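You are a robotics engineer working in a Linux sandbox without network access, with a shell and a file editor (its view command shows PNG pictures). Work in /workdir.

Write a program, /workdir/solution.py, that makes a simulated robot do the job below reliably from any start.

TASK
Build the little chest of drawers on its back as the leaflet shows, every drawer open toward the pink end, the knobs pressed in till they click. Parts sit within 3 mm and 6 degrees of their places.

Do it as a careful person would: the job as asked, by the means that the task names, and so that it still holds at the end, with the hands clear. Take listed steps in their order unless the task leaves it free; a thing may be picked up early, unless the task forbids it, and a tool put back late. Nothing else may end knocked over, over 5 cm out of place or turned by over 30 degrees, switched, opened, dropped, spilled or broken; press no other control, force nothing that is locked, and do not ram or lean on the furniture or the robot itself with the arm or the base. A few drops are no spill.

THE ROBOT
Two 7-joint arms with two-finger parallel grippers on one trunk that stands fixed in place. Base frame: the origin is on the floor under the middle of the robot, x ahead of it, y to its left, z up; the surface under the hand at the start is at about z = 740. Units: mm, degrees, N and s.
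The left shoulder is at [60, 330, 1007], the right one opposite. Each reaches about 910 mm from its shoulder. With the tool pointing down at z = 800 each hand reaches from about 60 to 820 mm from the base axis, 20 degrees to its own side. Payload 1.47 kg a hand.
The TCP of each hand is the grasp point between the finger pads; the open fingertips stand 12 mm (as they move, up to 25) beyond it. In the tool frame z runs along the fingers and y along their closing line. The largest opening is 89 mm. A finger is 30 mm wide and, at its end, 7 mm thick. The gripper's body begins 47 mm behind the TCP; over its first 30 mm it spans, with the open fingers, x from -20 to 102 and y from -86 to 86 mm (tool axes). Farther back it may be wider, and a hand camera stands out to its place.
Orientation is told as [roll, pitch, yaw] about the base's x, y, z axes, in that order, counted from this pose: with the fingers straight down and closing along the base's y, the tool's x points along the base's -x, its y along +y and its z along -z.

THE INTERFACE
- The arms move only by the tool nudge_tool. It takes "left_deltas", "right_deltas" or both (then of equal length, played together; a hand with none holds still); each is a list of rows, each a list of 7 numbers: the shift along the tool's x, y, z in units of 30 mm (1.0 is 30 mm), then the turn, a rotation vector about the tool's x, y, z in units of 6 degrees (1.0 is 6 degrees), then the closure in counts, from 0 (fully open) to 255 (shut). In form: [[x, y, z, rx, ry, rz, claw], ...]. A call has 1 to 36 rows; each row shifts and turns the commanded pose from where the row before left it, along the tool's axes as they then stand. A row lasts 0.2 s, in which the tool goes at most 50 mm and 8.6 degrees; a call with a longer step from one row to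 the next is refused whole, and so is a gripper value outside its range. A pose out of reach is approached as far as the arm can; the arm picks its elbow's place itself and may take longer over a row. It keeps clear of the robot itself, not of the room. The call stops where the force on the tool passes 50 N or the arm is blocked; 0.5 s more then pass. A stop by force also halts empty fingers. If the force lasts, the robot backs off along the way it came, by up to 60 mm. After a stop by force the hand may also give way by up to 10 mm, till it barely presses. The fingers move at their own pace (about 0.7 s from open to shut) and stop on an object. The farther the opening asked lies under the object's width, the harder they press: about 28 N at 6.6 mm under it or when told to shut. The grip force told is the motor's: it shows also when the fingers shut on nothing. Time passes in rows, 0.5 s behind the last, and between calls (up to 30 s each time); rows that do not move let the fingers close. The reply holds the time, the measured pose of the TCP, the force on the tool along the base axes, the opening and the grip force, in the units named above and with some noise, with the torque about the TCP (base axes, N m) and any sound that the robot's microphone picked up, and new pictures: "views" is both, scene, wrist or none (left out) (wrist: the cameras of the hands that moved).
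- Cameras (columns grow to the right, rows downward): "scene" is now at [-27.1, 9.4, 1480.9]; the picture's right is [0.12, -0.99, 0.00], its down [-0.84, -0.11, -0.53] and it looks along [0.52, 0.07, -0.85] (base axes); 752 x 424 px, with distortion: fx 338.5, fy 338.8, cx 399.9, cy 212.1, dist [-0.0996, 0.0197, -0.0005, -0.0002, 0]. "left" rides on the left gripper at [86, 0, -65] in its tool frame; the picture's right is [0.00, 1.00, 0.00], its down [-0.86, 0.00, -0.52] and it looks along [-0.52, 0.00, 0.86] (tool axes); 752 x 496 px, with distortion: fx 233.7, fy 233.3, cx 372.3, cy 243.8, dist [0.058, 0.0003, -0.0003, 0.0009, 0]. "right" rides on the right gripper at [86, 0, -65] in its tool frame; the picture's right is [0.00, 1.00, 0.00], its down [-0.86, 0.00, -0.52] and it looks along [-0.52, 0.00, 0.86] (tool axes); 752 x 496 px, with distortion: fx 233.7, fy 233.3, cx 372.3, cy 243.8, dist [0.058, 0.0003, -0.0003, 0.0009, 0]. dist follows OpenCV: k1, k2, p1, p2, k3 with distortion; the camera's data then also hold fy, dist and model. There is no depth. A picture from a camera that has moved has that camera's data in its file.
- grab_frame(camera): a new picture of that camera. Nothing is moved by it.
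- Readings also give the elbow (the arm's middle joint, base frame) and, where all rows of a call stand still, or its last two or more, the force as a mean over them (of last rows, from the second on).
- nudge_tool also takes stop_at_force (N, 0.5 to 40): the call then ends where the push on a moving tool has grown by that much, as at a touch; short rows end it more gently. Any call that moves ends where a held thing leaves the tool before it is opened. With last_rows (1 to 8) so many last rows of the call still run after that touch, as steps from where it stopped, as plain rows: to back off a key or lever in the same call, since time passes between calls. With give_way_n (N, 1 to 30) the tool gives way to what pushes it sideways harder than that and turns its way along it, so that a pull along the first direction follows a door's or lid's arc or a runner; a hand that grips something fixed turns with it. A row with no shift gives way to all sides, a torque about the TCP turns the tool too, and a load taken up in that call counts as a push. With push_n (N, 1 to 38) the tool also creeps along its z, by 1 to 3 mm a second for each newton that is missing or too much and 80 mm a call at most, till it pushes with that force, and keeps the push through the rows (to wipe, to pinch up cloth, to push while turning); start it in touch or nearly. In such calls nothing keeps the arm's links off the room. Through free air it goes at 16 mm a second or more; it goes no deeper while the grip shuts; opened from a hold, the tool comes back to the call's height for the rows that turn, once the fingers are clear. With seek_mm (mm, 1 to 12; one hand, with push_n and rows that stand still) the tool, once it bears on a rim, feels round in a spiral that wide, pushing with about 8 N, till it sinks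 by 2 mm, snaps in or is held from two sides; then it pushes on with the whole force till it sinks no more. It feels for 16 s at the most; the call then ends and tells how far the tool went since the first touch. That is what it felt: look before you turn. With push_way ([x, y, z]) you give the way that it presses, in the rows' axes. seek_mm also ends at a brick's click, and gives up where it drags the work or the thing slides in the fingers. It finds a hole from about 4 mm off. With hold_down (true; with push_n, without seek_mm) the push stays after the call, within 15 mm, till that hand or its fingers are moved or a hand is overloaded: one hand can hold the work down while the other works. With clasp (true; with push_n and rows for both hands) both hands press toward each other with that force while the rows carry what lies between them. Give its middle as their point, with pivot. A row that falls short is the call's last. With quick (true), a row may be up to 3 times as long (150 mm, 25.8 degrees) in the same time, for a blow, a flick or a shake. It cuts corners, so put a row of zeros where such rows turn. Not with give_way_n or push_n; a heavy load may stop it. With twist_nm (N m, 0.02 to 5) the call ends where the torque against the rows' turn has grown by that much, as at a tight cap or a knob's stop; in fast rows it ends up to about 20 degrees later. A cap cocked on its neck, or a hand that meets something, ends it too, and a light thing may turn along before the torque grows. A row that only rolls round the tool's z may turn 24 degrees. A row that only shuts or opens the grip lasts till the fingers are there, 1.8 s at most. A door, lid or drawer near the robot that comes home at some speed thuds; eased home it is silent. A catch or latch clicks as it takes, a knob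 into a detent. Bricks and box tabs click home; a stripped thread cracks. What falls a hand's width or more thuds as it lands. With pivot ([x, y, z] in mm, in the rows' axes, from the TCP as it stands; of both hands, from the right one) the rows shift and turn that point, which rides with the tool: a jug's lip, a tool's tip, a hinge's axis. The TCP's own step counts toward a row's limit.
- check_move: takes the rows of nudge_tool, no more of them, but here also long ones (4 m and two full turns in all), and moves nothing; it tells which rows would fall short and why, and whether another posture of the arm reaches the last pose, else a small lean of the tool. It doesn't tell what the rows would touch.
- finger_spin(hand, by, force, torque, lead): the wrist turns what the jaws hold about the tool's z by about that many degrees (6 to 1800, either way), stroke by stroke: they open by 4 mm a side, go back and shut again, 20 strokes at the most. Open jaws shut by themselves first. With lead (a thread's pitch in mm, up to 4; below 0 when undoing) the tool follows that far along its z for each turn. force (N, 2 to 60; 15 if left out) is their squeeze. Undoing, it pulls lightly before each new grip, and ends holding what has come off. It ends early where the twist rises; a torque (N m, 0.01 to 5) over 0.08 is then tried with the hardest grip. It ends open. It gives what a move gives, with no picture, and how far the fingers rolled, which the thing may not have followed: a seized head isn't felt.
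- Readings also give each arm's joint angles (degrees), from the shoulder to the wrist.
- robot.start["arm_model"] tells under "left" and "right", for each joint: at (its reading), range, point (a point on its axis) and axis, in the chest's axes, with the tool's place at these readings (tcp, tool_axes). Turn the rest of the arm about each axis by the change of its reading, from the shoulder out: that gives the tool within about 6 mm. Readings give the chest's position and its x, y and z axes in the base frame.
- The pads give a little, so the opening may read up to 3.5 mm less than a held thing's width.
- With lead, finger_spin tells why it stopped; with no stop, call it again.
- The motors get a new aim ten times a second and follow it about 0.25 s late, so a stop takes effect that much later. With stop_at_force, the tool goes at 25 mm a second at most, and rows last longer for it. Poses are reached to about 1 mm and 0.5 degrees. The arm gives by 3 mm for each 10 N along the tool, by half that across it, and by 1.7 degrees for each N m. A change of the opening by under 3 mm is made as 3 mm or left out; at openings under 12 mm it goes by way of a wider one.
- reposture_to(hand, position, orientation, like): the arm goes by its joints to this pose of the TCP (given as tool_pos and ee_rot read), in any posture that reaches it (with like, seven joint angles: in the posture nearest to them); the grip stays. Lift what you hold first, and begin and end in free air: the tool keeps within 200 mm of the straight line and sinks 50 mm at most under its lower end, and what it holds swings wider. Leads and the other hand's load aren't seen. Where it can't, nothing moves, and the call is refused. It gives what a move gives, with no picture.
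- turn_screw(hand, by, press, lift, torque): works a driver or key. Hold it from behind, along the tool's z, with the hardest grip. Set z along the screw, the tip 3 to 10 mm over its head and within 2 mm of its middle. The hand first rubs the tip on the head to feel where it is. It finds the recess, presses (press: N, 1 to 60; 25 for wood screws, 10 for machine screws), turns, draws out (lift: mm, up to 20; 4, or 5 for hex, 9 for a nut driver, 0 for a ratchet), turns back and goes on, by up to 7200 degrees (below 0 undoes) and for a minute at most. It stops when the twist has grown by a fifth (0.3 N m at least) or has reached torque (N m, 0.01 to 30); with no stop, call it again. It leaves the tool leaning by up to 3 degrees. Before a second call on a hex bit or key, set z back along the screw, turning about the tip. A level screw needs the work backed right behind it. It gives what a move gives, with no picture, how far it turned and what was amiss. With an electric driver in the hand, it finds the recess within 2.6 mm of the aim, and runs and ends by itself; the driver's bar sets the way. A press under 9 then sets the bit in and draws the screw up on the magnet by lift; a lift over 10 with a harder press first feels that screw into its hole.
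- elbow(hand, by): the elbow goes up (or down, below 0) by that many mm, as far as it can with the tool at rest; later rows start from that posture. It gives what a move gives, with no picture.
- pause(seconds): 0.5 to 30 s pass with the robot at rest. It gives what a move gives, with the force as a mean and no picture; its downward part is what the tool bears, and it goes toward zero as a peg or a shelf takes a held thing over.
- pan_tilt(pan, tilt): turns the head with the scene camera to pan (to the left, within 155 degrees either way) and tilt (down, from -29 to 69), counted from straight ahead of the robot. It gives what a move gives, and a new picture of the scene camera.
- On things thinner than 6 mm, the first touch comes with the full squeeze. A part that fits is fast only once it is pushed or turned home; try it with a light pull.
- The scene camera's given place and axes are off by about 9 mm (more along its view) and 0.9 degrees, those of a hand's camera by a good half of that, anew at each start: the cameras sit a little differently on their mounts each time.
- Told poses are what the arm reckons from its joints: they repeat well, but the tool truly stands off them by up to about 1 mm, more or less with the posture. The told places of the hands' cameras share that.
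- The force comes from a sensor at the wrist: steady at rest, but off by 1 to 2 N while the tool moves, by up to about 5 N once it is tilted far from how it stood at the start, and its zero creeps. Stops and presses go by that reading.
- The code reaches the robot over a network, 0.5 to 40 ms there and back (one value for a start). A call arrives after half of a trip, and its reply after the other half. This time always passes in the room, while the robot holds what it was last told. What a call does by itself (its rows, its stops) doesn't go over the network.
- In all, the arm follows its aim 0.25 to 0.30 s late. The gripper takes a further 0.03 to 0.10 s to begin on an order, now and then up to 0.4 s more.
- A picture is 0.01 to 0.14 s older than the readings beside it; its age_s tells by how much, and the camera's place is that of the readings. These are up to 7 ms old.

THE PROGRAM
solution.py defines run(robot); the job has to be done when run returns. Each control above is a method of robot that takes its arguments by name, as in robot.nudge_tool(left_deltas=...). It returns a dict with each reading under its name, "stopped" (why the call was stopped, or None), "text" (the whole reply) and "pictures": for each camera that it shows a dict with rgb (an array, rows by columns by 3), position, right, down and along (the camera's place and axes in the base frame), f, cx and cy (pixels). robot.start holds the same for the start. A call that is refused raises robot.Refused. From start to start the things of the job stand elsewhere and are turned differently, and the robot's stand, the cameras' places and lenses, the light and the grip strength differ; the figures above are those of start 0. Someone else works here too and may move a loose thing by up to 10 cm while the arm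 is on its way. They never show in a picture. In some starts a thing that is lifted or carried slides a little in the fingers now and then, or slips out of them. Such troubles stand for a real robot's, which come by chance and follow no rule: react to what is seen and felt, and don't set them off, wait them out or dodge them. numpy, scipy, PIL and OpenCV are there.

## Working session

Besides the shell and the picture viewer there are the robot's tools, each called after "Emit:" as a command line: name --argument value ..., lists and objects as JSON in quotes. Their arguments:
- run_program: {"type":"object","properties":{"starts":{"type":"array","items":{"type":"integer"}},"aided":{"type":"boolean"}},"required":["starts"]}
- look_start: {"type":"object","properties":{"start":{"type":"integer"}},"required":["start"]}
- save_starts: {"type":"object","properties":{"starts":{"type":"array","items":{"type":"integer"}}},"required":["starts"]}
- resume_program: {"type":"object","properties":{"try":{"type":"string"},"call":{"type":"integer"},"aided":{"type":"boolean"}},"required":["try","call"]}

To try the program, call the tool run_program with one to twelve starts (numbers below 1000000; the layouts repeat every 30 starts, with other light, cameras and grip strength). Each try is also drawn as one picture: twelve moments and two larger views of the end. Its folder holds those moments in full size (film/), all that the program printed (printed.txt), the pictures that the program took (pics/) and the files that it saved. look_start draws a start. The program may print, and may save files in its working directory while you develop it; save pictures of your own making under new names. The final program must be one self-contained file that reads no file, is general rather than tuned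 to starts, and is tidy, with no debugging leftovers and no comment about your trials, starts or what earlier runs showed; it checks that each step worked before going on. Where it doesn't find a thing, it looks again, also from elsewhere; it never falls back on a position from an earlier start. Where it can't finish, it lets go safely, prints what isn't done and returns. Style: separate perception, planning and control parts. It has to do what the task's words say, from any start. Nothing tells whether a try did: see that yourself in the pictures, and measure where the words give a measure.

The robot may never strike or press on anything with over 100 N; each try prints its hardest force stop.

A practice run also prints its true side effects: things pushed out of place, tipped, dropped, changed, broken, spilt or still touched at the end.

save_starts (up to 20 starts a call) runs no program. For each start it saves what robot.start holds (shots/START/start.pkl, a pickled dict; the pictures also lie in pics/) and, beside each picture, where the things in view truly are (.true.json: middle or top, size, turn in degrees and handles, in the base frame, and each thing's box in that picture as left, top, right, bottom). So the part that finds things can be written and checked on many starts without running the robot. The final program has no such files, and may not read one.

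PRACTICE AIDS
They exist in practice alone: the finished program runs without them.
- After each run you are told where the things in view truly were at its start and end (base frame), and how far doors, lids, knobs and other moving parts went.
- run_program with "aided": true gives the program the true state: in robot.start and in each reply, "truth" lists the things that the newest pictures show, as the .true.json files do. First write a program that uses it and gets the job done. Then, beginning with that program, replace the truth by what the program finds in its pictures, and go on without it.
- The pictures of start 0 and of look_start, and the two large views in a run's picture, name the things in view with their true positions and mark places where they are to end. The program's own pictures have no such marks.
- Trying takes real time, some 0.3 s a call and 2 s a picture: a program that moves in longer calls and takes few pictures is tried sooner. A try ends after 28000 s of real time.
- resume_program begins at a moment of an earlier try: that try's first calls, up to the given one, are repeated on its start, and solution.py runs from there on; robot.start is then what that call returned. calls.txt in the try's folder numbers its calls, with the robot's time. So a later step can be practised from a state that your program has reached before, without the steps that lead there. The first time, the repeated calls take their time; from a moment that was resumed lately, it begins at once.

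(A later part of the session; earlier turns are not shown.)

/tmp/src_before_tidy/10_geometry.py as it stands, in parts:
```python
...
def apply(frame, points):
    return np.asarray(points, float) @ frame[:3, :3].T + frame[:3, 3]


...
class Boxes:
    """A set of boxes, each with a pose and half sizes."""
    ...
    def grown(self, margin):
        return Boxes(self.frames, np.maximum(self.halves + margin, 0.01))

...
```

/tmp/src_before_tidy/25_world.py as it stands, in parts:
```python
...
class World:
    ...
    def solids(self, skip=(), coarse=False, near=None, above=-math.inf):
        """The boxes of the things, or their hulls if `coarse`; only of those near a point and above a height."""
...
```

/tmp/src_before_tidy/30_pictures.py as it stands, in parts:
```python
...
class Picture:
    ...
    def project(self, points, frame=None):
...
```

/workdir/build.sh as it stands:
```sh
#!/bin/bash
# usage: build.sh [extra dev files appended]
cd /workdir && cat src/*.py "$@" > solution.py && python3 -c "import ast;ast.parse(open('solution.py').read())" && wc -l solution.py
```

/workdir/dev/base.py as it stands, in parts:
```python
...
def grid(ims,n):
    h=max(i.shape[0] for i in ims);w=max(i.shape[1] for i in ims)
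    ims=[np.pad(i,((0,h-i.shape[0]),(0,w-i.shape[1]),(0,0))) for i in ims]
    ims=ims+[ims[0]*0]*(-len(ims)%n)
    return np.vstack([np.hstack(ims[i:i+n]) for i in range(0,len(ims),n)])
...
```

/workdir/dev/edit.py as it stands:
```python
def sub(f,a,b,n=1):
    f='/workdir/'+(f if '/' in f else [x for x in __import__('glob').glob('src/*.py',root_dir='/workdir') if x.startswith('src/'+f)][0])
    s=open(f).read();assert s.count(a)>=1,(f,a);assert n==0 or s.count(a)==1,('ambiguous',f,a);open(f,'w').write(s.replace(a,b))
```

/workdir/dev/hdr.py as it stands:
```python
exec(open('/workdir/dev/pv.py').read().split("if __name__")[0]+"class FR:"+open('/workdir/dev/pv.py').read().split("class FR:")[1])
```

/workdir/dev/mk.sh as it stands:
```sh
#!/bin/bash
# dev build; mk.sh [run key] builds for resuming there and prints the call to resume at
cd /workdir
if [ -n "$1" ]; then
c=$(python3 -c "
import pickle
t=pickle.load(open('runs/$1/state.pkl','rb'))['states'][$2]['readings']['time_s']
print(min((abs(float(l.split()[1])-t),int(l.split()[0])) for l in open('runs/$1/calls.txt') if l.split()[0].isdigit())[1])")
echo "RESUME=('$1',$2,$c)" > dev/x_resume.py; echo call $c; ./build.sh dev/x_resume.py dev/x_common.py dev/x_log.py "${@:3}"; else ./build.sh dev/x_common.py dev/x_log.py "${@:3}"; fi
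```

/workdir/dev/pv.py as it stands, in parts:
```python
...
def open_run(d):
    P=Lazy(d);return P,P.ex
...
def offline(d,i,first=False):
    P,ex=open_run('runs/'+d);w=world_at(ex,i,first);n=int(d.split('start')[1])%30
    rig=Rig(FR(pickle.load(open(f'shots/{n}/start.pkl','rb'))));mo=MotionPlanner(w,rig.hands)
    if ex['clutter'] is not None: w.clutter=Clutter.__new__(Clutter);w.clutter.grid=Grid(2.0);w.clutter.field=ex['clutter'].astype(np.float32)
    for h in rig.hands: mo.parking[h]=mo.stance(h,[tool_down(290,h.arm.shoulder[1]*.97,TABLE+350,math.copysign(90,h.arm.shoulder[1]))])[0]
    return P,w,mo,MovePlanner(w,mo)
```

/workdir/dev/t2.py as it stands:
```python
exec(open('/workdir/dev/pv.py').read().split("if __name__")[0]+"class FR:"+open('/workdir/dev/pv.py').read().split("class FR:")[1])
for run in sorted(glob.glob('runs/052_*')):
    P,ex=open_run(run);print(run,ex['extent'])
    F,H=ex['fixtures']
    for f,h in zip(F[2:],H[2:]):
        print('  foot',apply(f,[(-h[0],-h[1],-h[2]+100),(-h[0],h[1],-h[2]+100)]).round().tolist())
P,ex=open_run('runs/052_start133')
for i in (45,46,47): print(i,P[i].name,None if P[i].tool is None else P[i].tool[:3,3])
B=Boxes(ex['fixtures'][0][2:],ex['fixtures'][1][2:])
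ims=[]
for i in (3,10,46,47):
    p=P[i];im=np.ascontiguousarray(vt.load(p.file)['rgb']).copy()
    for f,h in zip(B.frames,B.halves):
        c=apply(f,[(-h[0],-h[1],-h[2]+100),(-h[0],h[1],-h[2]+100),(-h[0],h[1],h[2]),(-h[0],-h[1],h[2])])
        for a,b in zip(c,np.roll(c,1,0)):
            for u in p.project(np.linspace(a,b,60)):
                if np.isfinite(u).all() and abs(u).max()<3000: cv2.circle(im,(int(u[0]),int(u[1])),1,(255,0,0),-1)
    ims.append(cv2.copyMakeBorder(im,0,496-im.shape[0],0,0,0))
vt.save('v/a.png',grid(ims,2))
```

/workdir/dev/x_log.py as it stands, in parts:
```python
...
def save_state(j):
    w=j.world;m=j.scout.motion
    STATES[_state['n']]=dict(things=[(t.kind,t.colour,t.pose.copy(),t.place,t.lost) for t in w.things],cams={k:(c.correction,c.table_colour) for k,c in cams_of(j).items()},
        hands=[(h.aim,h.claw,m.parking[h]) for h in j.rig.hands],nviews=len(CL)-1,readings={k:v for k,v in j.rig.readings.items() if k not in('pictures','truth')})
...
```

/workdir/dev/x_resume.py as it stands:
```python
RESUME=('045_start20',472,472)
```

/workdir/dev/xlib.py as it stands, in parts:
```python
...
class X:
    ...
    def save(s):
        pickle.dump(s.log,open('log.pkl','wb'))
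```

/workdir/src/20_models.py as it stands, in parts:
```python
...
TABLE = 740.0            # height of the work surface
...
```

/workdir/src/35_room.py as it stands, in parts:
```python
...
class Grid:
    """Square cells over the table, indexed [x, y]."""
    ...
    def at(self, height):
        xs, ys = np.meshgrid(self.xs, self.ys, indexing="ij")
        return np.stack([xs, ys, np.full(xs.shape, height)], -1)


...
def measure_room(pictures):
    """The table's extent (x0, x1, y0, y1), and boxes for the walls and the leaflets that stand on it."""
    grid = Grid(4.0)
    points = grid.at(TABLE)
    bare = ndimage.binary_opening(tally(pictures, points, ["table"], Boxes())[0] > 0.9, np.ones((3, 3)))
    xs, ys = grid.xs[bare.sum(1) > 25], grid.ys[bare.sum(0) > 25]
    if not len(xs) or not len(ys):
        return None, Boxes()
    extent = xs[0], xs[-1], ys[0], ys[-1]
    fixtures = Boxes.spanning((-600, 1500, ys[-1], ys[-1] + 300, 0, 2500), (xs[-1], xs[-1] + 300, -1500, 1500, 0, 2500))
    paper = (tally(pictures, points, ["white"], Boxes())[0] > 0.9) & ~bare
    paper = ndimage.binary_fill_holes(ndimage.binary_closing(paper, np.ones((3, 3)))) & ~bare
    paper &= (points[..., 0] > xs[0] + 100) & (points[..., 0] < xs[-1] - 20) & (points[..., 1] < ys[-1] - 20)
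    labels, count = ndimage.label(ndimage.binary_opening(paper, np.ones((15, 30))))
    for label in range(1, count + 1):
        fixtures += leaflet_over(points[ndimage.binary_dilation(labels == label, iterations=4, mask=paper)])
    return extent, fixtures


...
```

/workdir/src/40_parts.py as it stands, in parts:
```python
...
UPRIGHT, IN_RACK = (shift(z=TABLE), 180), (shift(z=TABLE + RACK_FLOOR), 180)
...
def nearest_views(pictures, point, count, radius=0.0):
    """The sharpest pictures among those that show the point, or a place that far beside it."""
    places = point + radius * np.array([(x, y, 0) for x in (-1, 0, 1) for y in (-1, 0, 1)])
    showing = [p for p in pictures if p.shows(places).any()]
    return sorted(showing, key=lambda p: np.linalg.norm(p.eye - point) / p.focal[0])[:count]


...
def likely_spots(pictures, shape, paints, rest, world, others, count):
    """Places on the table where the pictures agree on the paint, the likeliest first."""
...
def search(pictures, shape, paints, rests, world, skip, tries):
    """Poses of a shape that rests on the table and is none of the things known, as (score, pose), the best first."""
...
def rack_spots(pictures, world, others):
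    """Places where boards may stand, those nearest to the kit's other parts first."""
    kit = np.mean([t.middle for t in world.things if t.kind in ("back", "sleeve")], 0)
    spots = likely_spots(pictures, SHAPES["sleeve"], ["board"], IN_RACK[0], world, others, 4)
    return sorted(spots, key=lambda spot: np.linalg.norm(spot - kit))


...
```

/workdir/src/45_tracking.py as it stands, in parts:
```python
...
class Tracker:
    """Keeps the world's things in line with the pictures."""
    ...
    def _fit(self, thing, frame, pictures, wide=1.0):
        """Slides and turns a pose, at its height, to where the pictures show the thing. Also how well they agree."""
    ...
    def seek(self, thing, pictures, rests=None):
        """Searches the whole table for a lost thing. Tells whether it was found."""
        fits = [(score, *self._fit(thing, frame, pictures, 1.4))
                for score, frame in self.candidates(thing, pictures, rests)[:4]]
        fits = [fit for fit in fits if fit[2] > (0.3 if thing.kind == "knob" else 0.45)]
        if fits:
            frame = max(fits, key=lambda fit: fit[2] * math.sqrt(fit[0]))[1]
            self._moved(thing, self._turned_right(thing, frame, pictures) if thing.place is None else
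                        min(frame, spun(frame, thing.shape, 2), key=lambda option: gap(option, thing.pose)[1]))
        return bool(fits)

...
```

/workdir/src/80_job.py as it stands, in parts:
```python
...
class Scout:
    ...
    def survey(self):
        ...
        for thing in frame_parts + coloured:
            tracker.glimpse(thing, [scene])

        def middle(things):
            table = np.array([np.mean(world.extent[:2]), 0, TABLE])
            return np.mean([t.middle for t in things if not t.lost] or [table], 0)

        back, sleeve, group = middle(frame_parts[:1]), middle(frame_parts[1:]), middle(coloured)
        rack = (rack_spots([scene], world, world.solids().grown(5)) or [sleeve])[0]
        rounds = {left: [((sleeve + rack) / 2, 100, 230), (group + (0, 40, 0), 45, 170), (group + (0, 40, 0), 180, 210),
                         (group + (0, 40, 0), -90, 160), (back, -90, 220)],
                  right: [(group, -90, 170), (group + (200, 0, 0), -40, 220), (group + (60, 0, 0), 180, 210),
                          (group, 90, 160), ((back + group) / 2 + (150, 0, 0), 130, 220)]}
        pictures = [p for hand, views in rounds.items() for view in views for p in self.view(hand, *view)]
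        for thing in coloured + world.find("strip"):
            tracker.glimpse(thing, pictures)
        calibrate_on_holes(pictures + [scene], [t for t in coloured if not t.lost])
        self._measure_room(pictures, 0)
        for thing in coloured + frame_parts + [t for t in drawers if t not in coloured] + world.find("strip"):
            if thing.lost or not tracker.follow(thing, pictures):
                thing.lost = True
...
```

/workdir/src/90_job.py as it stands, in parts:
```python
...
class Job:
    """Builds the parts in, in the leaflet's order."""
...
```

View /workdir/v/a.png

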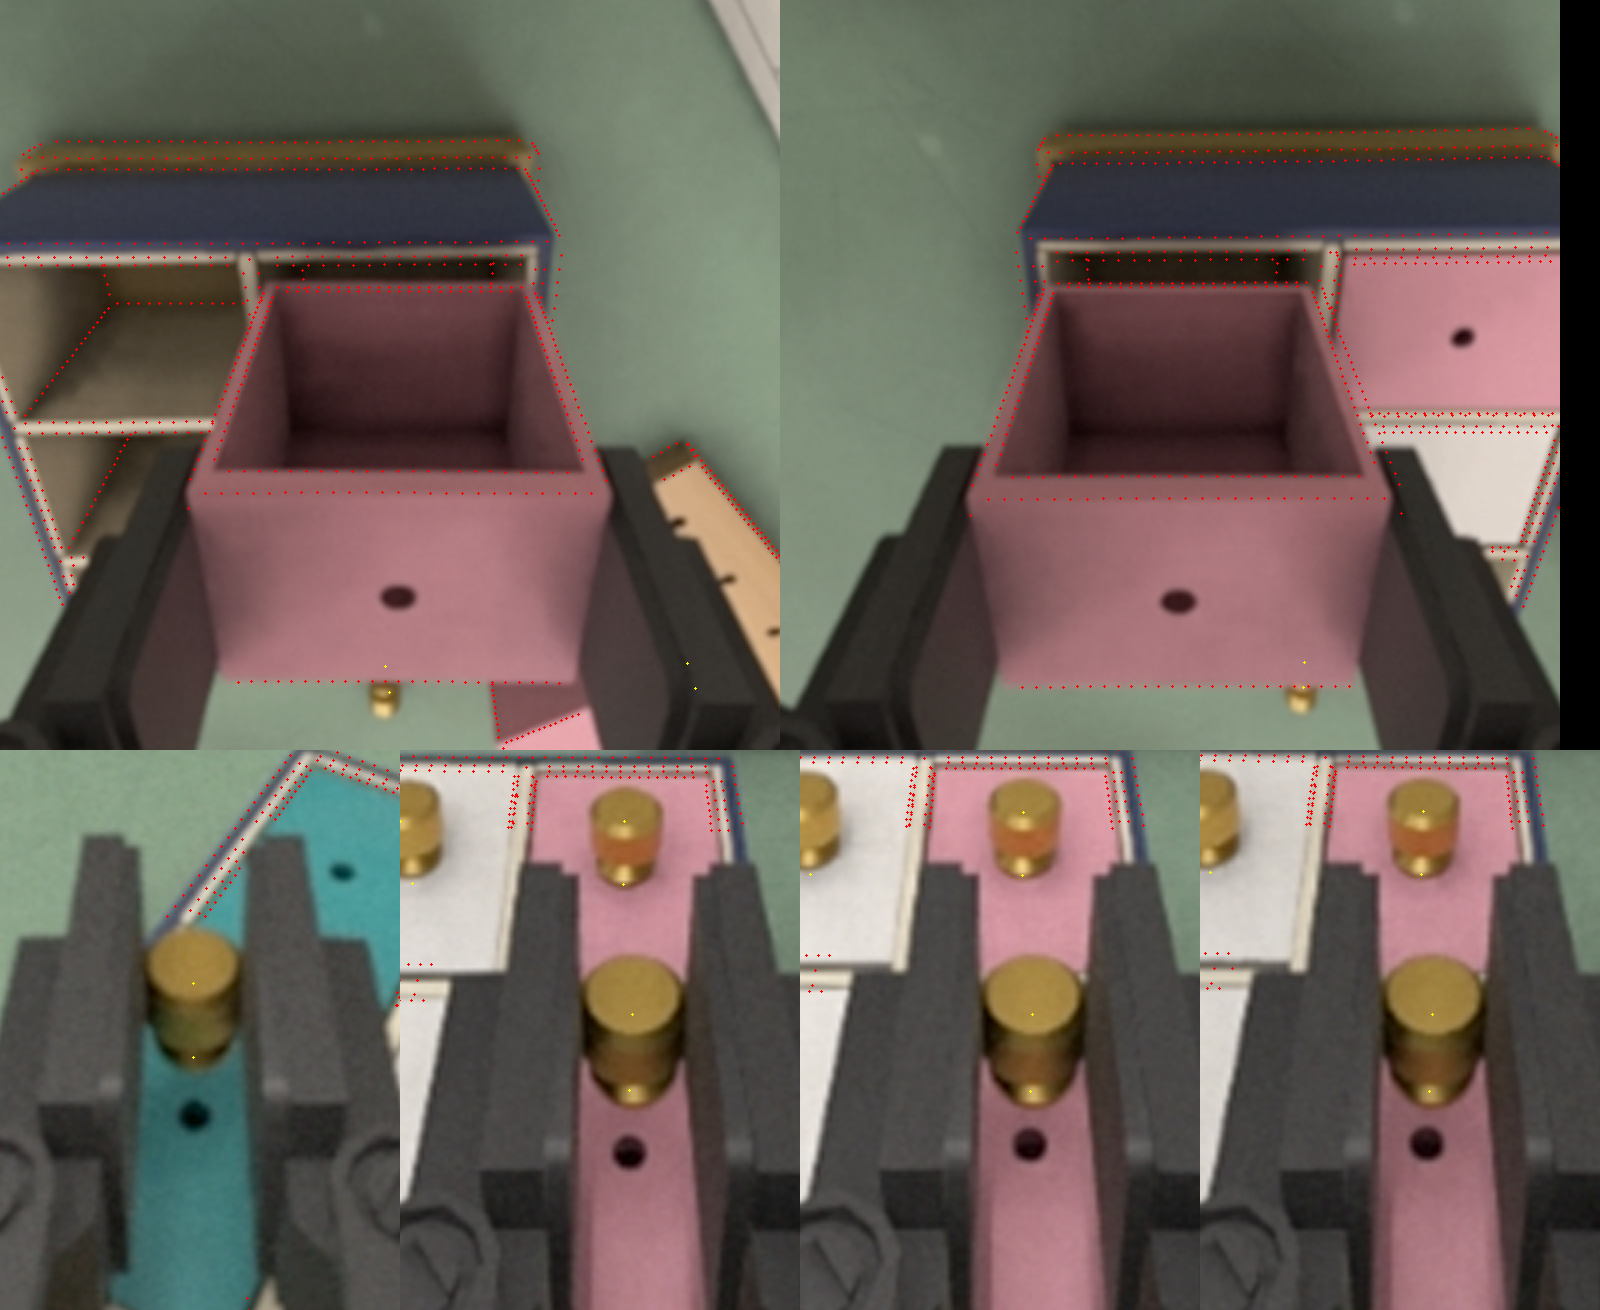

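```bash
cd /workdir && sed -n 1,110p src/30_pictures.py; sed -n 1,95p src/40_parts.py; cat dev/sv.py
```

```text
# ======================================================================================
# Perception: pictures, and fitting the edges of a model to them
# ======================================================================================


def sample(image, pixels):
    """The image's values at fractional pixels."""
    flat = np.ascontiguousarray(pixels, np.float32).reshape(-1, 2)
    padded = np.zeros((-(-len(flat) // 1024) * 1024 or 1024, 2), np.float32)
    padded[:len(flat)] = flat
    values = cv2.remap(image, padded.reshape(-1, 1024, 2), None, cv2.INTER_LINEAR, borderMode=cv2.BORDER_REPLICATE)
    return values.reshape(len(padded), -1)[:len(flat)].reshape(pixels.shape[:-1] + image.shape[2:])


# Each paint is a line of hues (log red/green, log blue/green, counted from the table's), with a tolerance
# and the least brightness (log, counted from the table's).
PAINTS = {
    "table": ((0.0, 0.0), (0.0, 0.01), 0.06, -1.6),
    "pink": ((0.5, 0.2), (0.8, 0.27), 0.09, -2.0),
    "white": ((0.17, 0.11), (0.26, 0.11), 0.05, -0.8),
    "teal": ((-0.3, 0.13), (-1.2, 0.22), 0.1, -2.2),
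    "blue": ((0.05, 0.35), (-0.2, 0.9), 0.12, -2.2),
    "board": ((0.23, 0.0), (0.32, -0.07), 0.055, -1.4),
    "gold": ((0.34, -0.26), (0.52, -0.8), 0.08, -1.4),
    "wood": ((0.40, -0.11), (0.56, -0.42), 0.08, -2.0),
    "brass": ((0.22, -0.45), (0.62, -1.9), 0.19, -2.2),
    "mirroring brass": ((-0.25, -0.62), (0.85, -0.58), 0.17, -2.2),
    "glinting brass": ((0.21, -0.08), (0.33, -0.45), 0.08, 0.3),
}


class Camera:
    """What has been learnt about a camera: how it truly sits on its mount, and the table's colour in its pictures."""

    def __init__(self):
        self.correction = np.eye(4)
        self.table_colour = np.log([100.0, 120.0, 101.0])

    def balance(self, logs):
        """Takes the table's colour from a picture that shows enough of it."""
        logs = logs[::4, ::4].reshape(-1, 3)
        hues = logs[:, ::2] - logs[:, 1:2]
        green = (np.abs(hues.sum(1) + 0.36) < 0.15) & (np.abs(hues[:, 0] - hues[:, 1]) < 0.45) & (logs[:, 1] > 3.7)
        if green.mean() > 0.08:
            hue = np.median(hues[green], 0)
            green &= np.linalg.norm(hues - hue, axis=1) < 0.07
            self.table_colour = np.median(logs[green, 1]) + np.insert(np.median(hues[green], 0), 1, 0)


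class Picture:
    """A picture with its camera's pose; `tool` and `screens` are the hand and what it hides."""

    def __init__(self, data, camera, tool=None, screens=None):
        self.rgb = np.asarray(data["rgb"])
        self.camera, self.tool, self.screens = camera, tool, screens or Boxes()
        self.told = rigid(pose(data["position"], np.array([data["right"], data["down"], data["along"]]).T))
        self.focal = np.array([data["f"], data.get("fy", data["f"])], float)
        self.centre = np.array([data["cx"], data["cy"]], float)
        self.dist = np.array(data.get("dist", np.zeros(5)), float)
        self.smooth = cv2.GaussianBlur(self.rgb.astype(np.float32), (0, 0), 0.6)
        logs = np.log(self.smooth + 2)
        camera.balance(logs)
        logs -= camera.table_colour.astype(np.float32)
        self.hues, self.brightness = logs[..., ::2] - logs[..., 1:2], logs.max(2)
        self._tensors, self._robot = {}, None

    @property
    def frame(self):
        return self.told @ self.camera.correction

    @property
    def eye(self):
        return self.frame[:3, 3]

    def project(self, points, frame=None):
        frame = self.frame if frame is None else frame
        local = (np.asarray(points, float) - frame[:3, 3]) @ frame[:3, :3]
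        depth = np.maximum(local[..., 2], 1e-3)
        x, y = np.clip(local[..., 0] / depth, -2.5, 2.5), np.clip(local[..., 1] / depth, -2.5, 2.5)
        k1, k2, p1, p2, k3 = self.dist
        r2 = x * x + y * y
        radial = 1 + r2 * (k1 + r2 * (k2 + r2 * k3))
        bent = np.stack([x * radial + 2 * p1 * x * y + p2 * (r2 + 2 * x * x),
                         y * radial + p1 * (r2 + 2 * y * y) + 2 * p2 * x * y], -1)
        return bent * self.focal + self.centre

    def rays(self, pixels):
        matrix = np.array([[self.focal[0], 0, self.centre[0]], [0, self.focal[1], self.centre[1]], [0, 0, 1]])
        criteria = (cv2.TERM_CRITERIA_COUNT, 25, 0)
        flat = cv2.undistortPointsIter(np.asarray(pixels, float).reshape(-1, 1, 2), matrix, self.dist, None, None,
                                       criteria).reshape(-1, 2)
        return unit(np.c_[flat, np.ones(len(flat))] @ self.frame[:3, :3].T)

    def on_level(self, pixels, height):
        """Where the rays through these pixels meet a level plane."""
        rays = self.rays(pixels)
        return self.eye + rays * ((height - self.eye[2]) / np.minimum(rays[:, 2], -1e-3))[:, None]

    def inside(self, pixels, margin=4):
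        height, width = self.rgb.shape[:2]
        return ((pixels > margin) & (pixels < np.array([width, height]) - 1 - margin)).all(-1)

    def shows(self, points, screens=None):
        """Whether each point is in the picture and hidden neither by the hand nor by the screens."""
        ahead = (points - self.eye) @ self.frame[:3, 2] > 10
        seen = ahead & self.inside(self.project(points))
        for boxes in (self.screens, screens):
            if boxes is not None and seen.any():
                seen[seen] = boxes.reach(self.eye, points[seen]) >= 1

# ======================================================================================
# Perception: finding the parts, and calibrating the cameras on them
# ======================================================================================

# How each kind of part can rest: its pose over a spot of the table, and the yaw after which it looks the same.
UPRIGHT, IN_RACK = (shift(z=TABLE), 180), (shift(z=TABLE + RACK_FLOOR), 180)
FLAT = shift(z=TABLE + 1.5) @ turn(x=90) @ shift(z=-DEPTH / 2), 180
RESTS = {
    "back": [UPRIGHT],
    "sleeve": [UPRIGHT],
    "long divider": [IN_RACK, FLAT],
    "cross divider": [IN_RACK, FLAT],
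    "drawer": [UPRIGHT, (shift(z=TABLE + 19) @ turn(x=90) @ shift(z=-DEPTH / 2), 180),
               (shift(z=TABLE + 27) @ turn(y=90) @ shift(z=-DEPTH / 2), 180)],
    "knob": [(shift(z=TABLE + KNOB_RADIUS) @ turn(y=-90), 360), (shift(z=TABLE + KNOB_TOP) @ turn(x=180), 1)],
}


def paints_of(kind, colour=None):
    return {"back": ["gold"], "sleeve": ["blue", "board"], "drawer": [colour], "strip": ["wood"],
            "knob": ["brass", "mirroring brass", "glinting brass"]}.get(kind, ["board"])


def nearest_views(pictures, point, count, radius=0.0):
    """The sharpest pictures among those that show the point, or a place that far beside it."""
    places = point + radius * np.array([(x, y, 0) for x in (-1, 0, 1) for y in (-1, 0, 1)])
    showing = [p for p in pictures if p.shows(places).any()]
    return sorted(showing, key=lambda p: np.linalg.norm(p.eye - point) / p.focal[0])[:count]


def match_silhouette(pictures, shape, paints, frame, reach, yaws, others, cell=None):
    """Slides and turns a resting shape until its silhouette best fills the paint. Gives its pose and score, up to 1."""
    middle = apply(frame, shape.middle)
    cell = cell or min(np.linalg.norm(shape.half) / 20, 2.5)
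    turned = [pose(middle) @ turn(z=yaw) @ pose(-middle) @ frame for yaw in yaws]
    span = math.ceil(reach / cell)
    total, weight = (np.zeros((len(turned), 2 * span + 1, 2 * span + 1)) for _ in range(2))
    for picture in pictures:
        rays = np.array([apply(f, shape.pieces) for f in turned]) - picture.eye
        if rays[..., 2].max() > -15:
            continue
        shadows = (picture.eye + rays * ((middle[2] - picture.eye[2]) / rays[..., 2:]) - middle)[..., :2] / cell
        size = math.ceil(np.abs(shadows).max()) + 5
        if size > 130:
            continue
        points = Grid.around(middle, (size + span) * cell - 1e-6, cell).at(middle[2])
        paint, seen = (m.astype(np.float32) for m in picture.witness(points, paints, picture.open_pixels(others)))
        for k, shadow in enumerate(shadows):
            inside = np.zeros((2 * size + 1, 2 * size + 1), np.uint8)
            for piece in shadow:
                hull = cv2.convexHull(np.round((piece[:, ::-1] + size) * 16).astype(np.int32))
                cv2.fillConvexPoly(inside, hull, 1, cv2.LINE_8, 4)
            ring = cv2.dilate(inside, cv2.getStructuringElement(cv2.MORPH_ELLIPSE, (7, 7))) - inside
            inside, ring = np.float32(inside / inside.sum()), np.float32(ring / ring.sum())
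            visible = cv2.matchTemplate(seen, inside, cv2.TM_CCORR)
            total[k] += cv2.matchTemplate(paint, 2 * inside - 0.6 * ring, cv2.TM_CCORR) - visible
            weight[k] += visible
    k, i, j = np.unravel_index(total.argmax(), total.shape)
    return shift((i - span) * cell, (j - span) * cell) @ turned[k], total[k, i, j] / max(weight[k, i, j], 0.7)


def likely_spots(pictures, shape, paints, rest, world, others, count):
    """Places on the table where the pictures agree on the paint, the likeliest first."""
    size = np.sort(np.abs(rest[:3, :3]) @ shape.half)[1] * 2
    grid = Grid(min(size / 4, 6.0))
    points = grid.at(apply(rest, shape.middle)[2])
    paint, seen = tally(pictures, points, paints, others)
    usable = world.on_table(points) & (world.fixtures.distance(points.reshape(-1, 3)).reshape(seen.shape) > 5)
    width, share = max(2, round(0.8 * size / grid.cell)), (paint / (seen + 0.2)) ** 2
    merit = (ndimage.uniform_filter(share, width) - 0.9 * ndimage.uniform_filter(share, 3 * width)) * usable
    spots = []
    while merit.max() > 0.04 and len(spots) < count:
        spots.append(points.reshape(-1, 3)[merit.argmax()])
        merit[np.linalg.norm(points - spots[-1], axis=2) < 0.9 * size] = 0
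    return spots


def search(pictures, shape, paints, rests, world, skip, tries):
    """Poses of a shape that rests on the table and is none of the things known, as (score, pose), the best first."""
    others = world.solids(skip).grown(1.5)
    found = []
    for rest, period in rests:
        radius = np.linalg.norm(shape.half)
        yaws = np.arange(0, period, np.clip(240 / radius, 3, 15))
        for spot in likely_spots(pictures, shape, paints[:1], rest, world, others, tries):
            frame, views = shift(*(spot - apply(rest, shape.middle))) @ rest, nearest_views(pictures, spot, 4)
            frame, score = match_silhouette(views, shape, paints, frame, 0.6 * radius, yaws, others)
            found.append((score, frame))
    return sorted(found, key=lambda f: -f[0])


def rack_spots(pictures, world, others):
    """Places where boards may stand, those nearest to the kit's other parts first."""
    kit = np.mean([t.middle for t in world.things if t.kind in ("back", "sleeve")], 0)
# replays the survey on a run's raw pictures
exec(open('/workdir/dev/tmp_t1.py').read().split('\n')[0])
import resource
_P,_=open_run('runs/051_start133');_ref={n:_P[i] for n,i in (('scene',3),('left',4),('right',9))}
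_ST=list(pickle.load(open('runs/051_start133/state.pkl','rb'))['states'].values())[0]['readings']
def replay(run):
    fs=[f[:-5] for f in sorted(glob.glob(f'runs/{run}/pics/*.json'),key=lambda f:(int(os.path.basename(f).split('_')[0]),f)) if 'true' not in f]
    job=Job(FR(_ST));cams=dict(scene=job.rig.head,left=job.rig.hands[0].camera,right=job.rig.hands[1].camera)
    def pic(f):
        n=f.split('_')[-1];p=Picture(vt.load(f),cams[n]);r=_ref[n];p.index=os.path.basename(f)
        if n=='scene': p.screens=r.screens
        else: p.tool=p.told@inverse(r.told)@r.tool;p.screens=(finger_boxes(89)+PALM).grown(1.0).moved(p.tool)
        return p
    rest=iter(fs[4:14]);s=job.scout
    job.rig.first_pictures=lambda:[pic(f) for f in (fs[2],fs[0],fs[1])];s.overview=lambda:pic(fs[3]);s.view=lambda *a:[pic(next(rest))]
    job.pic=lambda i:pic([f for f in fs if int(os.path.basename(f).split('_')[0])==i][0])
    s.survey();return job
def rss(): return round(resource.getrusage(0).ru_maxrss/1e3)
```

```bash
cd /workdir && cat dev/hdr.py - > dev/t4.py <<'E'
P,w,mo,pl=offline('052_start133',13)
tr=Tracker(w);t=[t for t in w.things if t.colour=='white' and t.lost][0]
pics=[P[i] for i in range(4,14)]
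for p in pics: p.camera.correction=P.cams[p.name][0]
others=w.solids([t]).grown(1.5)
print(np.array(likely_spots(pics,t.shape,['white'],UPRIGHT[0],w,others,8)))
for s,f in search(pics,t.shape,['white'],[UPRIGHT],w,[t],8): print(round(s,2),f[:2,3],tr._fit(t,f,pics,1.4)[1])
ims=[]
for p in nearest_views(pics,np.array([328,-101,770.]),4):
    u=p.project(np.array([328,-101,770.])).astype(int);u=np.clip(u,(70,70),(680,425))
    a=p.rgb[u[1]-70:u[1]+70,u[0]-70:u[0]+70];m=p.paint(['white'])[u[1]-70:u[1]+70,u[0]-70:u[0]+70] if hasattr(p,'paint') else None
    ims.append(cv2.resize(a,None,fx=2.5,fy=2.5))
    for q in ((328,-101,800.),(328,-101,770.)):
        v=p.project(np.array(q)+(8,5,0)).astype(int);print(p.index,p.hues[v[1],v[0]],p.brightness[v[1],v[0]],p.rgb[v[1],v[0]],np.exp(p.camera.table_colour))
vt.save('v/a.png',grid(ims,4))
E
python3 dev/t4.py; sed -n 110,140p src/30_pictures.py
```

```text
[[ 466. -340.  770.]
 [ 322. -106.  770.]
 [ 718. -412.  770.]
 [ 598. -634.  770.]
 [ 634.   86.  770.]
 [ 208. -436.  770.]
 [ 628.    2.  770.]
 [ 604. -484.  770.]]
0.85 [ 326.43 -101.57] 0.4577259475218659
0.4 [ 606.85 -653.92] 0.3200398803589232
0.36 [ 711.36 -438.56] 0.14906103286384975
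0.34 [ 194.72 -462.56] 0.2152230971128609
0.21 [ 617.28 -457.44] 0.34967320261437906
0.08 [639.07   8.64] 0.20625
0.04 [642.85  72.72] 0.20908004778972522
-0.03 [ 468.21 -337.79] 0.3113342898134864
5 [0.21 0.14] 0.6930256 [199 194 189] [100.02 120.13 101.64]
5 [0.2  0.14] 0.690166 [197 194 188] [100.02 120.13 101.64]
12 [0.21 0.14] 0.6875887 [214 201 187] [108.48 125.92 102.59]
12 [0.21 0.14] 0.6799946 [212 199 186] [108.48 125.92 102.59]
9 [0.21 0.14] 0.6989331 [227 213 200] [113.47 131.2  107.08]
9 [0.21 0.14] 0.68088627 [222 208 195] [113.47 131.2  107.08]
7 [0.21 0.13] 0.6839986 [223 215 209] [113.36 134.81 114.58]
7 [0.21 0.13] 0.6119938 [208 201 194] [113.36 134.81 114.58]
                seen[seen] = boxes.reach(self.eye, points[seen]) >= 1
        return seen

    def cover(self, boxes):
        """A mask of the pixels that these boxes fill."""
        mask = np.zeros(self.rgb.shape[:2], np.uint8)
        lattice = np.array(list(itertools.product(np.linspace(-1, 1, 6), repeat=3)))
        for frame, half in zip(boxes.frames, boxes.halves):
            points = apply(frame, lattice * half)
            local = apply(inverse(self.frame), points)
            points = points[local[:, 2] > 0.3 * np.abs(local[:, :2]).max(1) + 2]
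            if len(points):
                cv2.fillConvexPoly(mask, cv2.convexHull(np.round(self.project(points)).astype(np.int32)), 1)
        return mask

    def open_pixels(self, boxes):
        """A mask of the pixels that neither the robot nor these boxes fill."""
        if self._robot is None or self._robot[0] is not self.camera.correction:
            self._robot = self.camera.correction, cv2.dilate(self.cover(self.screens), np.ones((7, 7)))
        mask = (1 - (self._robot[1] | self.cover(boxes))).astype(np.float32)
        mask[[0, 1, -2, -1]] = mask[:, [0, 1, -2, -1]] = 0
        return mask

    def witness(self, points, paints, open_pixels):
        """For each point: how surely the picture has one of the paints there, and whether it is in open view."""
        pixels = self.project(points)
        seen = sample(open_pixels, pixels) * ((points - self.eye) @ self.frame[:3, 2] > 10)
        return self.painted(pixels, paints) * seen, seen

    def painted(self, pixels, paints):
        """How surely each pixel shows one of the paints, from 0 to 1."""
```

```bash
cd /workdir && python3 - <<'E'
exec(open('/workdir/dev/edit.py').read())
sub('45',"""        fits = [fit for fit in fits if fit[2] > (0.3 if thing.kind == "knob" else 0.45)]
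""","""        fits = [fit for fit in fits if fit[2] > (0.3 if thing.kind == "knob" or fit[0] > 0.75 else 0.45)]
""")
sub('35',"""    grid = Grid(4.0)
    points = grid.at(TABLE)
    bare =""","""    grid = Grid(4.0, y=(-880.0, 680.0))
    points = grid.at(TABLE)
    bare =""")
sub('80',"""        rack = (rack_spots([scene], world, world.solids().grown(5)) or [sleeve])[0]
""","""        rack = (rack_spots([scene], world, world.solids().grown(5)) or [sleeve])[0]
        flank = np.array([world.extent[0] + 150, right.arm.shoulder[1] - 150, TABLE])
""")
sub('80',"""                  right: [(group, -90, 170), (group + (200, 0, 0), -40, 220), (group + (60, 0, 0), 180, 210),
                          (group, 90, 160), ((back + group) / 2 + (150, 0, 0), 130, 220)]}""",
"""                  right: [(flank, -90, 330), (group, -90, 170), (group + (200, 0, 0), -40, 220),
                          (group + (60, 0, 0), 180, 210), (group, 90, 160),
                          ((back + group) / 2 + (150, 0, 0), 130, 220)]}""")
E
cat > dev/x_survey_only.py <<'E'

Job._stage=lambda self,kind:(save_state(self),False)[1]
Job.clear_away=lambda self:None
E
dev/mk.sh "" "" dev/x_survey_only.py
```

```text
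3101 solution.py
```

Emit:
run_program --starts '[130,131,132,133,134]' --aided true

```text
start 130: the program ran to its end; ended at 53 s after 29 calls; force stops 0; side effects: none; picture: runs/053_start130/film.png
truly, at the start (base frame, mm): gold chest back middle [550.0, 167.0, 748.0], turned -30.0 degrees; blue chest sleeve middle [476.0, 391.0, 770.0], turned 64.0 degrees; two-slot divider middle [589.0, 350.0, 776.0], turned -90.0 degrees; one-slot divider middle [626.0, 350.0, 776.0], turned -90.0 degrees; one-slot divider middle [662.0, 350.0, 776.0], turned -90.0 degrees; pink little drawer middle [373.0, 48.0, 770.0], turned -109.0 degrees; pink little drawer middle [455.0, 8.0, 770.0], turned -87.0 degrees; white little drawer middle [531.0, 18.0, 770.0], turned -88.0 degrees; white little drawer middle [478.0, -90.0, 770.0], turned -81.0 degrees; teal little drawer middle [417.0, -218.0, 770.0], turned 72.0 degrees; teal little drawer middle [560.0, -173.0, 770.0], turned 179.0 degrees; drawer knob middle [544.0, -86.0, 747.0], turned -65.0 degrees; drawer knob middle [589.0, -2.0, 747.0], turned 166.0 degrees; drawer knob middle [669.0, 139.0, 747.0], turned -78.0 degrees; drawer knob middle [745.0, -190.0, 747.0], turned -1.0 degrees; drawer knob middle [820.0, -85.0, 747.0], turned -14.0 degrees
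truly, at the end (base frame, mm): gold chest back middle [550.0, 167.0, 748.0], turned -30.0 degrees; blue chest sleeve middle [476.0, 391.0, 770.0], turned 64.0 degrees; two-slot divider middle [589.0, 350.0, 776.0], turned -90.0 degrees; one-slot divider middle [626.0, 350.0, 776.0], turned -90.0 degrees; one-slot divider middle [662.0, 350.0, 776.0], turned -90.0 degrees; pink little drawer middle [373.0, 48.0, 770.0], turned -109.0 degrees; pink little drawer middle [455.0, 8.0, 770.0], turned -87.0 degrees; white little drawer middle [531.0, 18.0, 770.0], turned -88.0 degrees; white little drawer middle [478.0, -90.0, 770.0], turned -81.0 degrees; teal little drawer middle [417.0, -218.0, 770.0], turned 72.0 degrees; teal little drawer middle [560.0, -173.0, 770.0], turned 179.0 degrees; drawer knob middle [544.0, -86.0, 747.0], turned -65.0 degrees; drawer knob middle [589.0, -2.0, 747.0], turned 166.0 degrees; drawer knob middle [669.0, 139.0, 747.0], turned -78.0 degrees; drawer knob middle [745.0, -190.0, 747.0], turned -1.0 degrees; drawer knob middle [820.0, -85.0, 747.0], turned -14.0 degrees
Not built in: sleeve, pink drawer, pink drawer, teal drawer, teal drawer, white drawer, white drawer, long divider, cross divider, cross divider, knob, knob, knob, knob, knob, knob.

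start 131: the program ran to its end; ended at 51 s after 34 calls; force stops 0; side effects: none; picture: runs/053_start131/film.png
truly, at the start (base frame, mm): gold chest back middle [450.0, 96.0, 748.0], turned -83.0 degrees; blue chest sleeve middle [378.0, 282.0, 770.0], turned 32.0 degrees; two-slot divider middle [539.0, 300.0, 776.0], turned -90.0 degrees; one-slot divider middle [576.0, 300.0, 776.0], turned -90.0 degrees; one-slot divider middle [612.0, 300.0, 776.0], turned -90.0 degrees; pink little drawer middle [305.0, -156.0, 770.0], turned 16.0 degrees; pink little drawer middle [491.0, -24.0, 770.0], turned 101.0 degrees; white little drawer middle [381.0, -138.0, 770.0], turned 96.0 degrees; white little drawer middle [398.0, -46.0, 770.0], turned -105.0 degrees; teal little drawer middle [402.0, -220.0, 770.0], turned 155.0 degrees; teal little drawer middle [459.0, -138.0, 770.0], turned 62.0 degrees; drawer knob middle [536.0, -173.0, 747.0], turned 44.0 degrees; drawer knob middle [541.0, -131.0, 747.0], turned 73.0 degrees; drawer knob middle [629.0, -83.0, 747.0], turned 154.0 degrees; drawer knob middle [490.0, -226.0, 747.0], turned -30.0 degrees; drawer knob middle [599.0, 88.0, 747.0], turned -149.0 degrees
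truly, at the end (base frame, mm): gold chest back middle [450.0, 96.0, 748.0], turned -83.0 degrees; blue chest sleeve middle [378.0, 282.0, 770.0], turned 32.0 degrees; two-slot divider middle [539.0, 300.0, 776.0], turned -90.0 degrees; one-slot divider middle [576.0, 300.0, 776.0], turned -90.0 degrees; one-slot divider middle [612.0, 300.0, 776.0], turned -90.0 degrees; pink little drawer middle [305.0, -156.0, 770.0], turned 16.0 degrees; pink little drawer middle [491.0, -24.0, 770.0], turned 101.0 degrees; white little drawer middle [381.0, -138.0, 770.0], turned 96.0 degrees; white little drawer middle [398.0, -46.0, 770.0], turned -105.0 degrees; teal little drawer middle [402.0, -220.0, 770.0], turned 155.0 degrees; teal little drawer middle [459.0, -138.0, 770.0], turned 62.0 degrees; drawer knob middle [536.0, -173.0, 747.0], turned 44.0 degrees; drawer knob middle [541.0, -131.0, 747.0], turned 73.0 degrees; drawer knob middle [629.0, -83.0, 747.0], turned 154.0 degrees; drawer knob middle [490.0, -226.0, 747.0], turned -30.0 degrees; drawer knob middle [599.0, 88.0, 747.0], turned -149.0 degrees
Not built in: sleeve, pink drawer, pink drawer, teal drawer, teal drawer, white drawer, white drawer, long divider, cross divider, cross divider, knob, knob, knob, knob, knob, knob.

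start 132: the program ran to its end; ended at 50 s after 29 calls; force stops 0; side effects: none; picture: runs/053_start132/film.png
truly, at the start (base frame, mm): gold chest back middle [510.0, 204.0, 748.0], turned 88.0 degrees; blue chest sleeve middle [447.0, 412.0, 770.0], turned 56.0 degrees; two-slot divider middle [589.0, 400.0, 776.0], turned -90.0 degrees; one-slot divider middle [626.0, 400.0, 776.0], turned -90.0 degrees; one-slot divider middle [662.0, 400.0, 776.0], turned -90.0 degrees; pink little drawer middle [434.0, 66.0, 770.0], turned -117.0 degrees; pink little drawer middle [552.0, 57.0, 770.0], turned -93.0 degrees; white little drawer middle [351.0, 77.0, 770.0], turned -87.0 degrees; white little drawer middle [491.0, -21.0, 770.0], turned -58.0 degrees; teal little drawer middle [401.0, -138.0, 770.0], turned -92.0 degrees; teal little drawer middle [595.0, -57.0, 770.0], turned 76.0 degrees; drawer knob middle [679.0, -21.0, 747.0], turned 139.0 degrees; drawer knob middle [630.0, 231.0, 747.0], turned 131.0 degrees; drawer knob middle [560.0, -180.0, 747.0], turned -102.0 degrees; drawer knob middle [497.0, -155.0, 747.0], turned -49.0 degrees; drawer knob middle [664.0, 109.0, 747.0], turned 28.0 degrees
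truly, at the end (base frame, mm): gold chest back middle [510.0, 204.0, 748.0], turned 88.0 degrees; blue chest sleeve middle [447.0, 412.0, 770.0], turned 56.0 degrees; two-slot divider middle [589.0, 400.0, 776.0], turned -90.0 degrees; one-slot divider middle [626.0, 400.0, 776.0], turned -90.0 degrees; one-slot divider middle [662.0, 400.0, 776.0], turned -90.0 degrees; pink little drawer middle [434.0, 66.0, 770.0], turned -117.0 degrees; pink little drawer middle [552.0, 57.0, 770.0], turned -93.0 degrees; white little drawer middle [351.0, 77.0, 770.0], turned -87.0 degrees; white little drawer middle [491.0, -21.0, 770.0], turned -58.0 degrees; teal little drawer middle [401.0, -138.0, 770.0], turned -92.0 degrees; teal little drawer middle [595.0, -57.0, 770.0], turned 76.0 degrees; drawer knob middle [679.0, -21.0, 747.0], turned 139.0 degrees; drawer knob middle [630.0, 231.0, 747.0], turned 131.0 degrees; drawer knob middle [560.0, -180.0, 747.0], turned -102.0 degrees; drawer knob middle [497.0, -155.0, 747.0], turned -49.0 degrees; drawer knob middle [664.0, 109.0, 747.0], turned 28.0 degrees
truly, parts that move: brown postal box right front ear turns from 90 (shut) to 0 (open) degrees: 0 at the start, 0 to 0 on the way, 0 at the end
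Not built in: sleeve, pink drawer, pink drawer, teal drawer, teal drawer, white drawer, white drawer, long divider, cross divider, cross divider, knob, knob, knob, knob, knob, knob.

start 133: the program ran to its end; ended at 52 s after 31 calls; force stops 0; side effects: none; picture: runs/053_start133/film.png
truly, at the start (base frame, mm): gold chest back middle [484.0, 101.0, 748.0], turned 141.0 degrees; blue chest sleeve middle [347.0, 358.0, 770.0], turned 27.0 degrees; two-slot divider middle [489.0, 300.0, 776.0], turned -90.0 degrees; one-slot divider middle [526.0, 300.0, 776.0], turned -90.0 degrees; one-slot divider middle [562.0, 300.0, 776.0], turned -90.0 degrees; pink little drawer middle [319.0, 1.0, 770.0], turned -83.0 degrees; pink little drawer middle [478.0, -51.0, 770.0], turned 86.0 degrees; white little drawer middle [328.0, -101.0, 770.0], turned -142.0 degrees; white little drawer middle [446.0, -131.0, 770.0], turned -161.0 degrees; teal little drawer middle [301.0, -231.0, 770.0], turned -129.0 degrees; teal little drawer middle [382.0, -206.0, 770.0], turned -83.0 degrees; drawer knob middle [595.0, 256.0, 747.0], turned 120.0 degrees; drawer knob middle [505.0, -110.0, 747.0], turned -108.0 degrees; drawer knob middle [473.0, -189.0, 747.0], turned 40.0 degrees; drawer knob middle [402.0, -36.0, 747.0], turned 53.0 degrees; drawer knob middle [473.0, -271.0, 747.0], turned -45.0 degrees
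truly, at the end (base frame, mm): gold chest back middle [484.0, 101.0, 748.0], turned 141.0 degrees; blue chest sleeve middle [347.0, 358.0, 770.0], turned 27.0 degrees; two-slot divider middle [489.0, 300.0, 776.0], turned -90.0 degrees; one-slot divider middle [526.0, 300.0, 776.0], turned -90.0 degrees; one-slot divider middle [562.0, 300.0, 776.0], turned -90.0 degrees; pink little drawer middle [319.0, 1.0, 770.0], turned -83.0 degrees; pink little drawer middle [478.0, -51.0, 770.0], turned 86.0 degrees; white little drawer middle [328.0, -101.0, 770.0], turned -142.0 degrees; white little drawer middle [446.0, -131.0, 770.0], turned -161.0 degrees; teal little drawer middle [301.0, -231.0, 770.0], turned -129.0 degrees; teal little drawer middle [382.0, -206.0, 770.0], turned -83.0 degrees; drawer knob middle [595.0, 256.0, 747.0], turned 120.0 degrees; drawer knob middle [505.0, -110.0, 747.0], turned -108.0 degrees; drawer knob middle [473.0, -189.0, 747.0], turned 40.0 degrees; drawer knob middle [402.0, -36.0, 747.0], turned 53.0 degrees; drawer knob middle [473.0, -271.0, 747.0], turned -45.0 degrees
Not built in: sleeve, pink drawer, pink drawer, teal drawer, teal drawer, white drawer, white drawer, long divider, cross divider, cross divider, knob, knob, knob, knob, knob, knob.

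start 134: the program ran to its end; ended at 57 s after 35 calls; force stops 0; side effects: none; picture: runs/053_start134/film.png
truly, at the start (base frame, mm): gold chest back middle [597.0, 136.0, 748.0], turned 9.0 degrees; blue chest sleeve middle [462.0, 345.0, 770.0], turned -165.0 degrees; two-slot divider middle [639.0, 300.0, 776.0], turned -90.0 degrees; one-slot divider middle [676.0, 300.0, 776.0], turned -90.0 degrees; one-slot divider middle [712.0, 300.0, 776.0], turned -90.0 degrees; pink little drawer middle [427.0, 64.0, 770.0], turned -166.0 degrees; pink little drawer middle [627.0, -15.0, 770.0], turned -109.0 degrees; white little drawer middle [445.0, -23.0, 770.0], turned 25.0 degrees; white little drawer middle [491.0, -123.0, 770.0], turned -62.0 degrees; teal little drawer middle [501.0, -218.0, 770.0], turned 46.0 degrees; teal little drawer middle [588.0, -162.0, 770.0], turned 12.0 degrees; drawer knob middle [633.0, -83.0, 747.0], turned 54.0 degrees; drawer knob middle [565.0, -107.0, 747.0], turned -97.0 degrees; drawer knob middle [790.0, -150.0, 747.0], turned -174.0 degrees; drawer knob middle [530.0, 13.0, 747.0], turned 58.0 degrees; drawer knob middle [835.0, -211.0, 747.0], turned -178.0 degrees
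truly, at the end (base frame, mm): gold chest back middle [597.0, 136.0, 748.0], turned 9.0 degrees; blue chest sleeve middle [462.0, 345.0, 770.0], turned -165.0 degrees; two-slot divider middle [639.0, 300.0, 776.0], turned -90.0 degrees; one-slot divider middle [676.0, 300.0, 776.0], turned -90.0 degrees; one-slot divider middle [712.0, 300.0, 776.0], turned -90.0 degrees; pink little drawer middle [427.0, 64.0, 770.0], turned -166.0 degrees; pink little drawer middle [627.0, -15.0, 770.0], turned -109.0 degrees; white little drawer middle [445.0, -23.0, 770.0], turned 25.0 degrees; white little drawer middle [491.0, -123.0, 770.0], turned -62.0 degrees; teal little drawer middle [501.0, -218.0, 770.0], turned 46.0 degrees; teal little drawer middle [588.0, -162.0, 770.0], turned 12.0 degrees; drawer knob middle [633.0, -83.0, 747.0], turned 54.0 degrees; drawer knob middle [740.0, 286.0, 747.0], turned -98.0 degrees; drawer knob middle [565.0, -107.0, 747.0], turned -97.0 degrees; drawer knob middle [530.0, 13.0, 747.0], turned 58.0 degrees; leaflet middle [872.0, 109.0, 873.0], turned -88.0 degrees
Not built in: sleeve, pink drawer, pink drawer, teal drawer, teal drawer, white drawer, white drawer, long divider, cross divider, cross divider, knob, knob, knob, knob, knob, knob.
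```

```bash
cd /workdir && cat dev/hdr.py - > dev/t2.py <<'E'
ims=[]
for run in sorted(glob.glob(f'runs/{sys.argv[1]}_*')):
    P,ex=open_run(run);print(run,np.array(ex['extent']),[(k,c) for k,c,F,pl,lost in ex['snap'][-1][2] if lost])
    B=Boxes(ex['fixtures'][0][2:],ex['fixtures'][1][2:])
    p=P[9];p.camera.correction=P.cams[p.name][0];im=np.ascontiguousarray(p.rgb).copy()
    for f,h in zip(B.frames,B.halves):
        c=apply(f,[(-h[0],-h[1],-h[2]+100),(-h[0],h[1],-h[2]+100),(-h[0],h[1],h[2]),(-h[0],-h[1],h[2])]);print('  foot',c[:2].round().tolist())
        for a,b in zip(c,np.roll(c,1,0)):
            for u in p.project(np.linspace(a,b,60)):
                if np.isfinite(u).all() and abs(u).max()<3000: cv2.circle(im,(int(u[0]),int(u[1])),2,(255,0,0),-1)
    ims.append(cv2.resize(im,None,fx=.66,fy=.66,interpolation=cv2.INTER_AREA))
vt.save('v/a.png',grid(ims,3))
E
python3 dev/t2.py 053
```

```text
runs/053_start130 [ 308.  944. -880.  536.] []
  foot [[688.0, -757.0, 740.0], [688.0, -367.0, 740.0]]
  foot [[727.0, -34.0, 740.0], [700.0, 403.0, 740.0]]
runs/053_start131 [ 260.  892. -880.  484.] []
  foot [[636.0, -801.0, 740.0], [636.0, -419.0, 740.0]]
  foot [[660.0, -80.0, 740.0], [675.0, 358.0, 740.0]]
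runs/053_start132 [ 308.  956. -880.  588.] [('drawer', 'white')]
  foot [[688.0, -721.0, 740.0], [684.0, -315.0, 740.0]]
  foot [[689.0, 44.0, 740.0], [721.0, 479.0, 740.0]]
runs/053_start133 [ 204.  848. -880.  488.] []
  foot [[590.0, -882.0, 740.0], [581.0, -423.0, 740.0]]
  foot [[619.0, -125.0, 740.0], [632.0, 310.0, 740.0]]
runs/053_start134 [ 360.  996. -880.  488.] []
  foot [[736.0, -777.0, 740.0], [736.0, -419.0, 740.0]]
  foot [[777.0, -110.0, 740.0], [764.0, 325.0, 740.0]]
```

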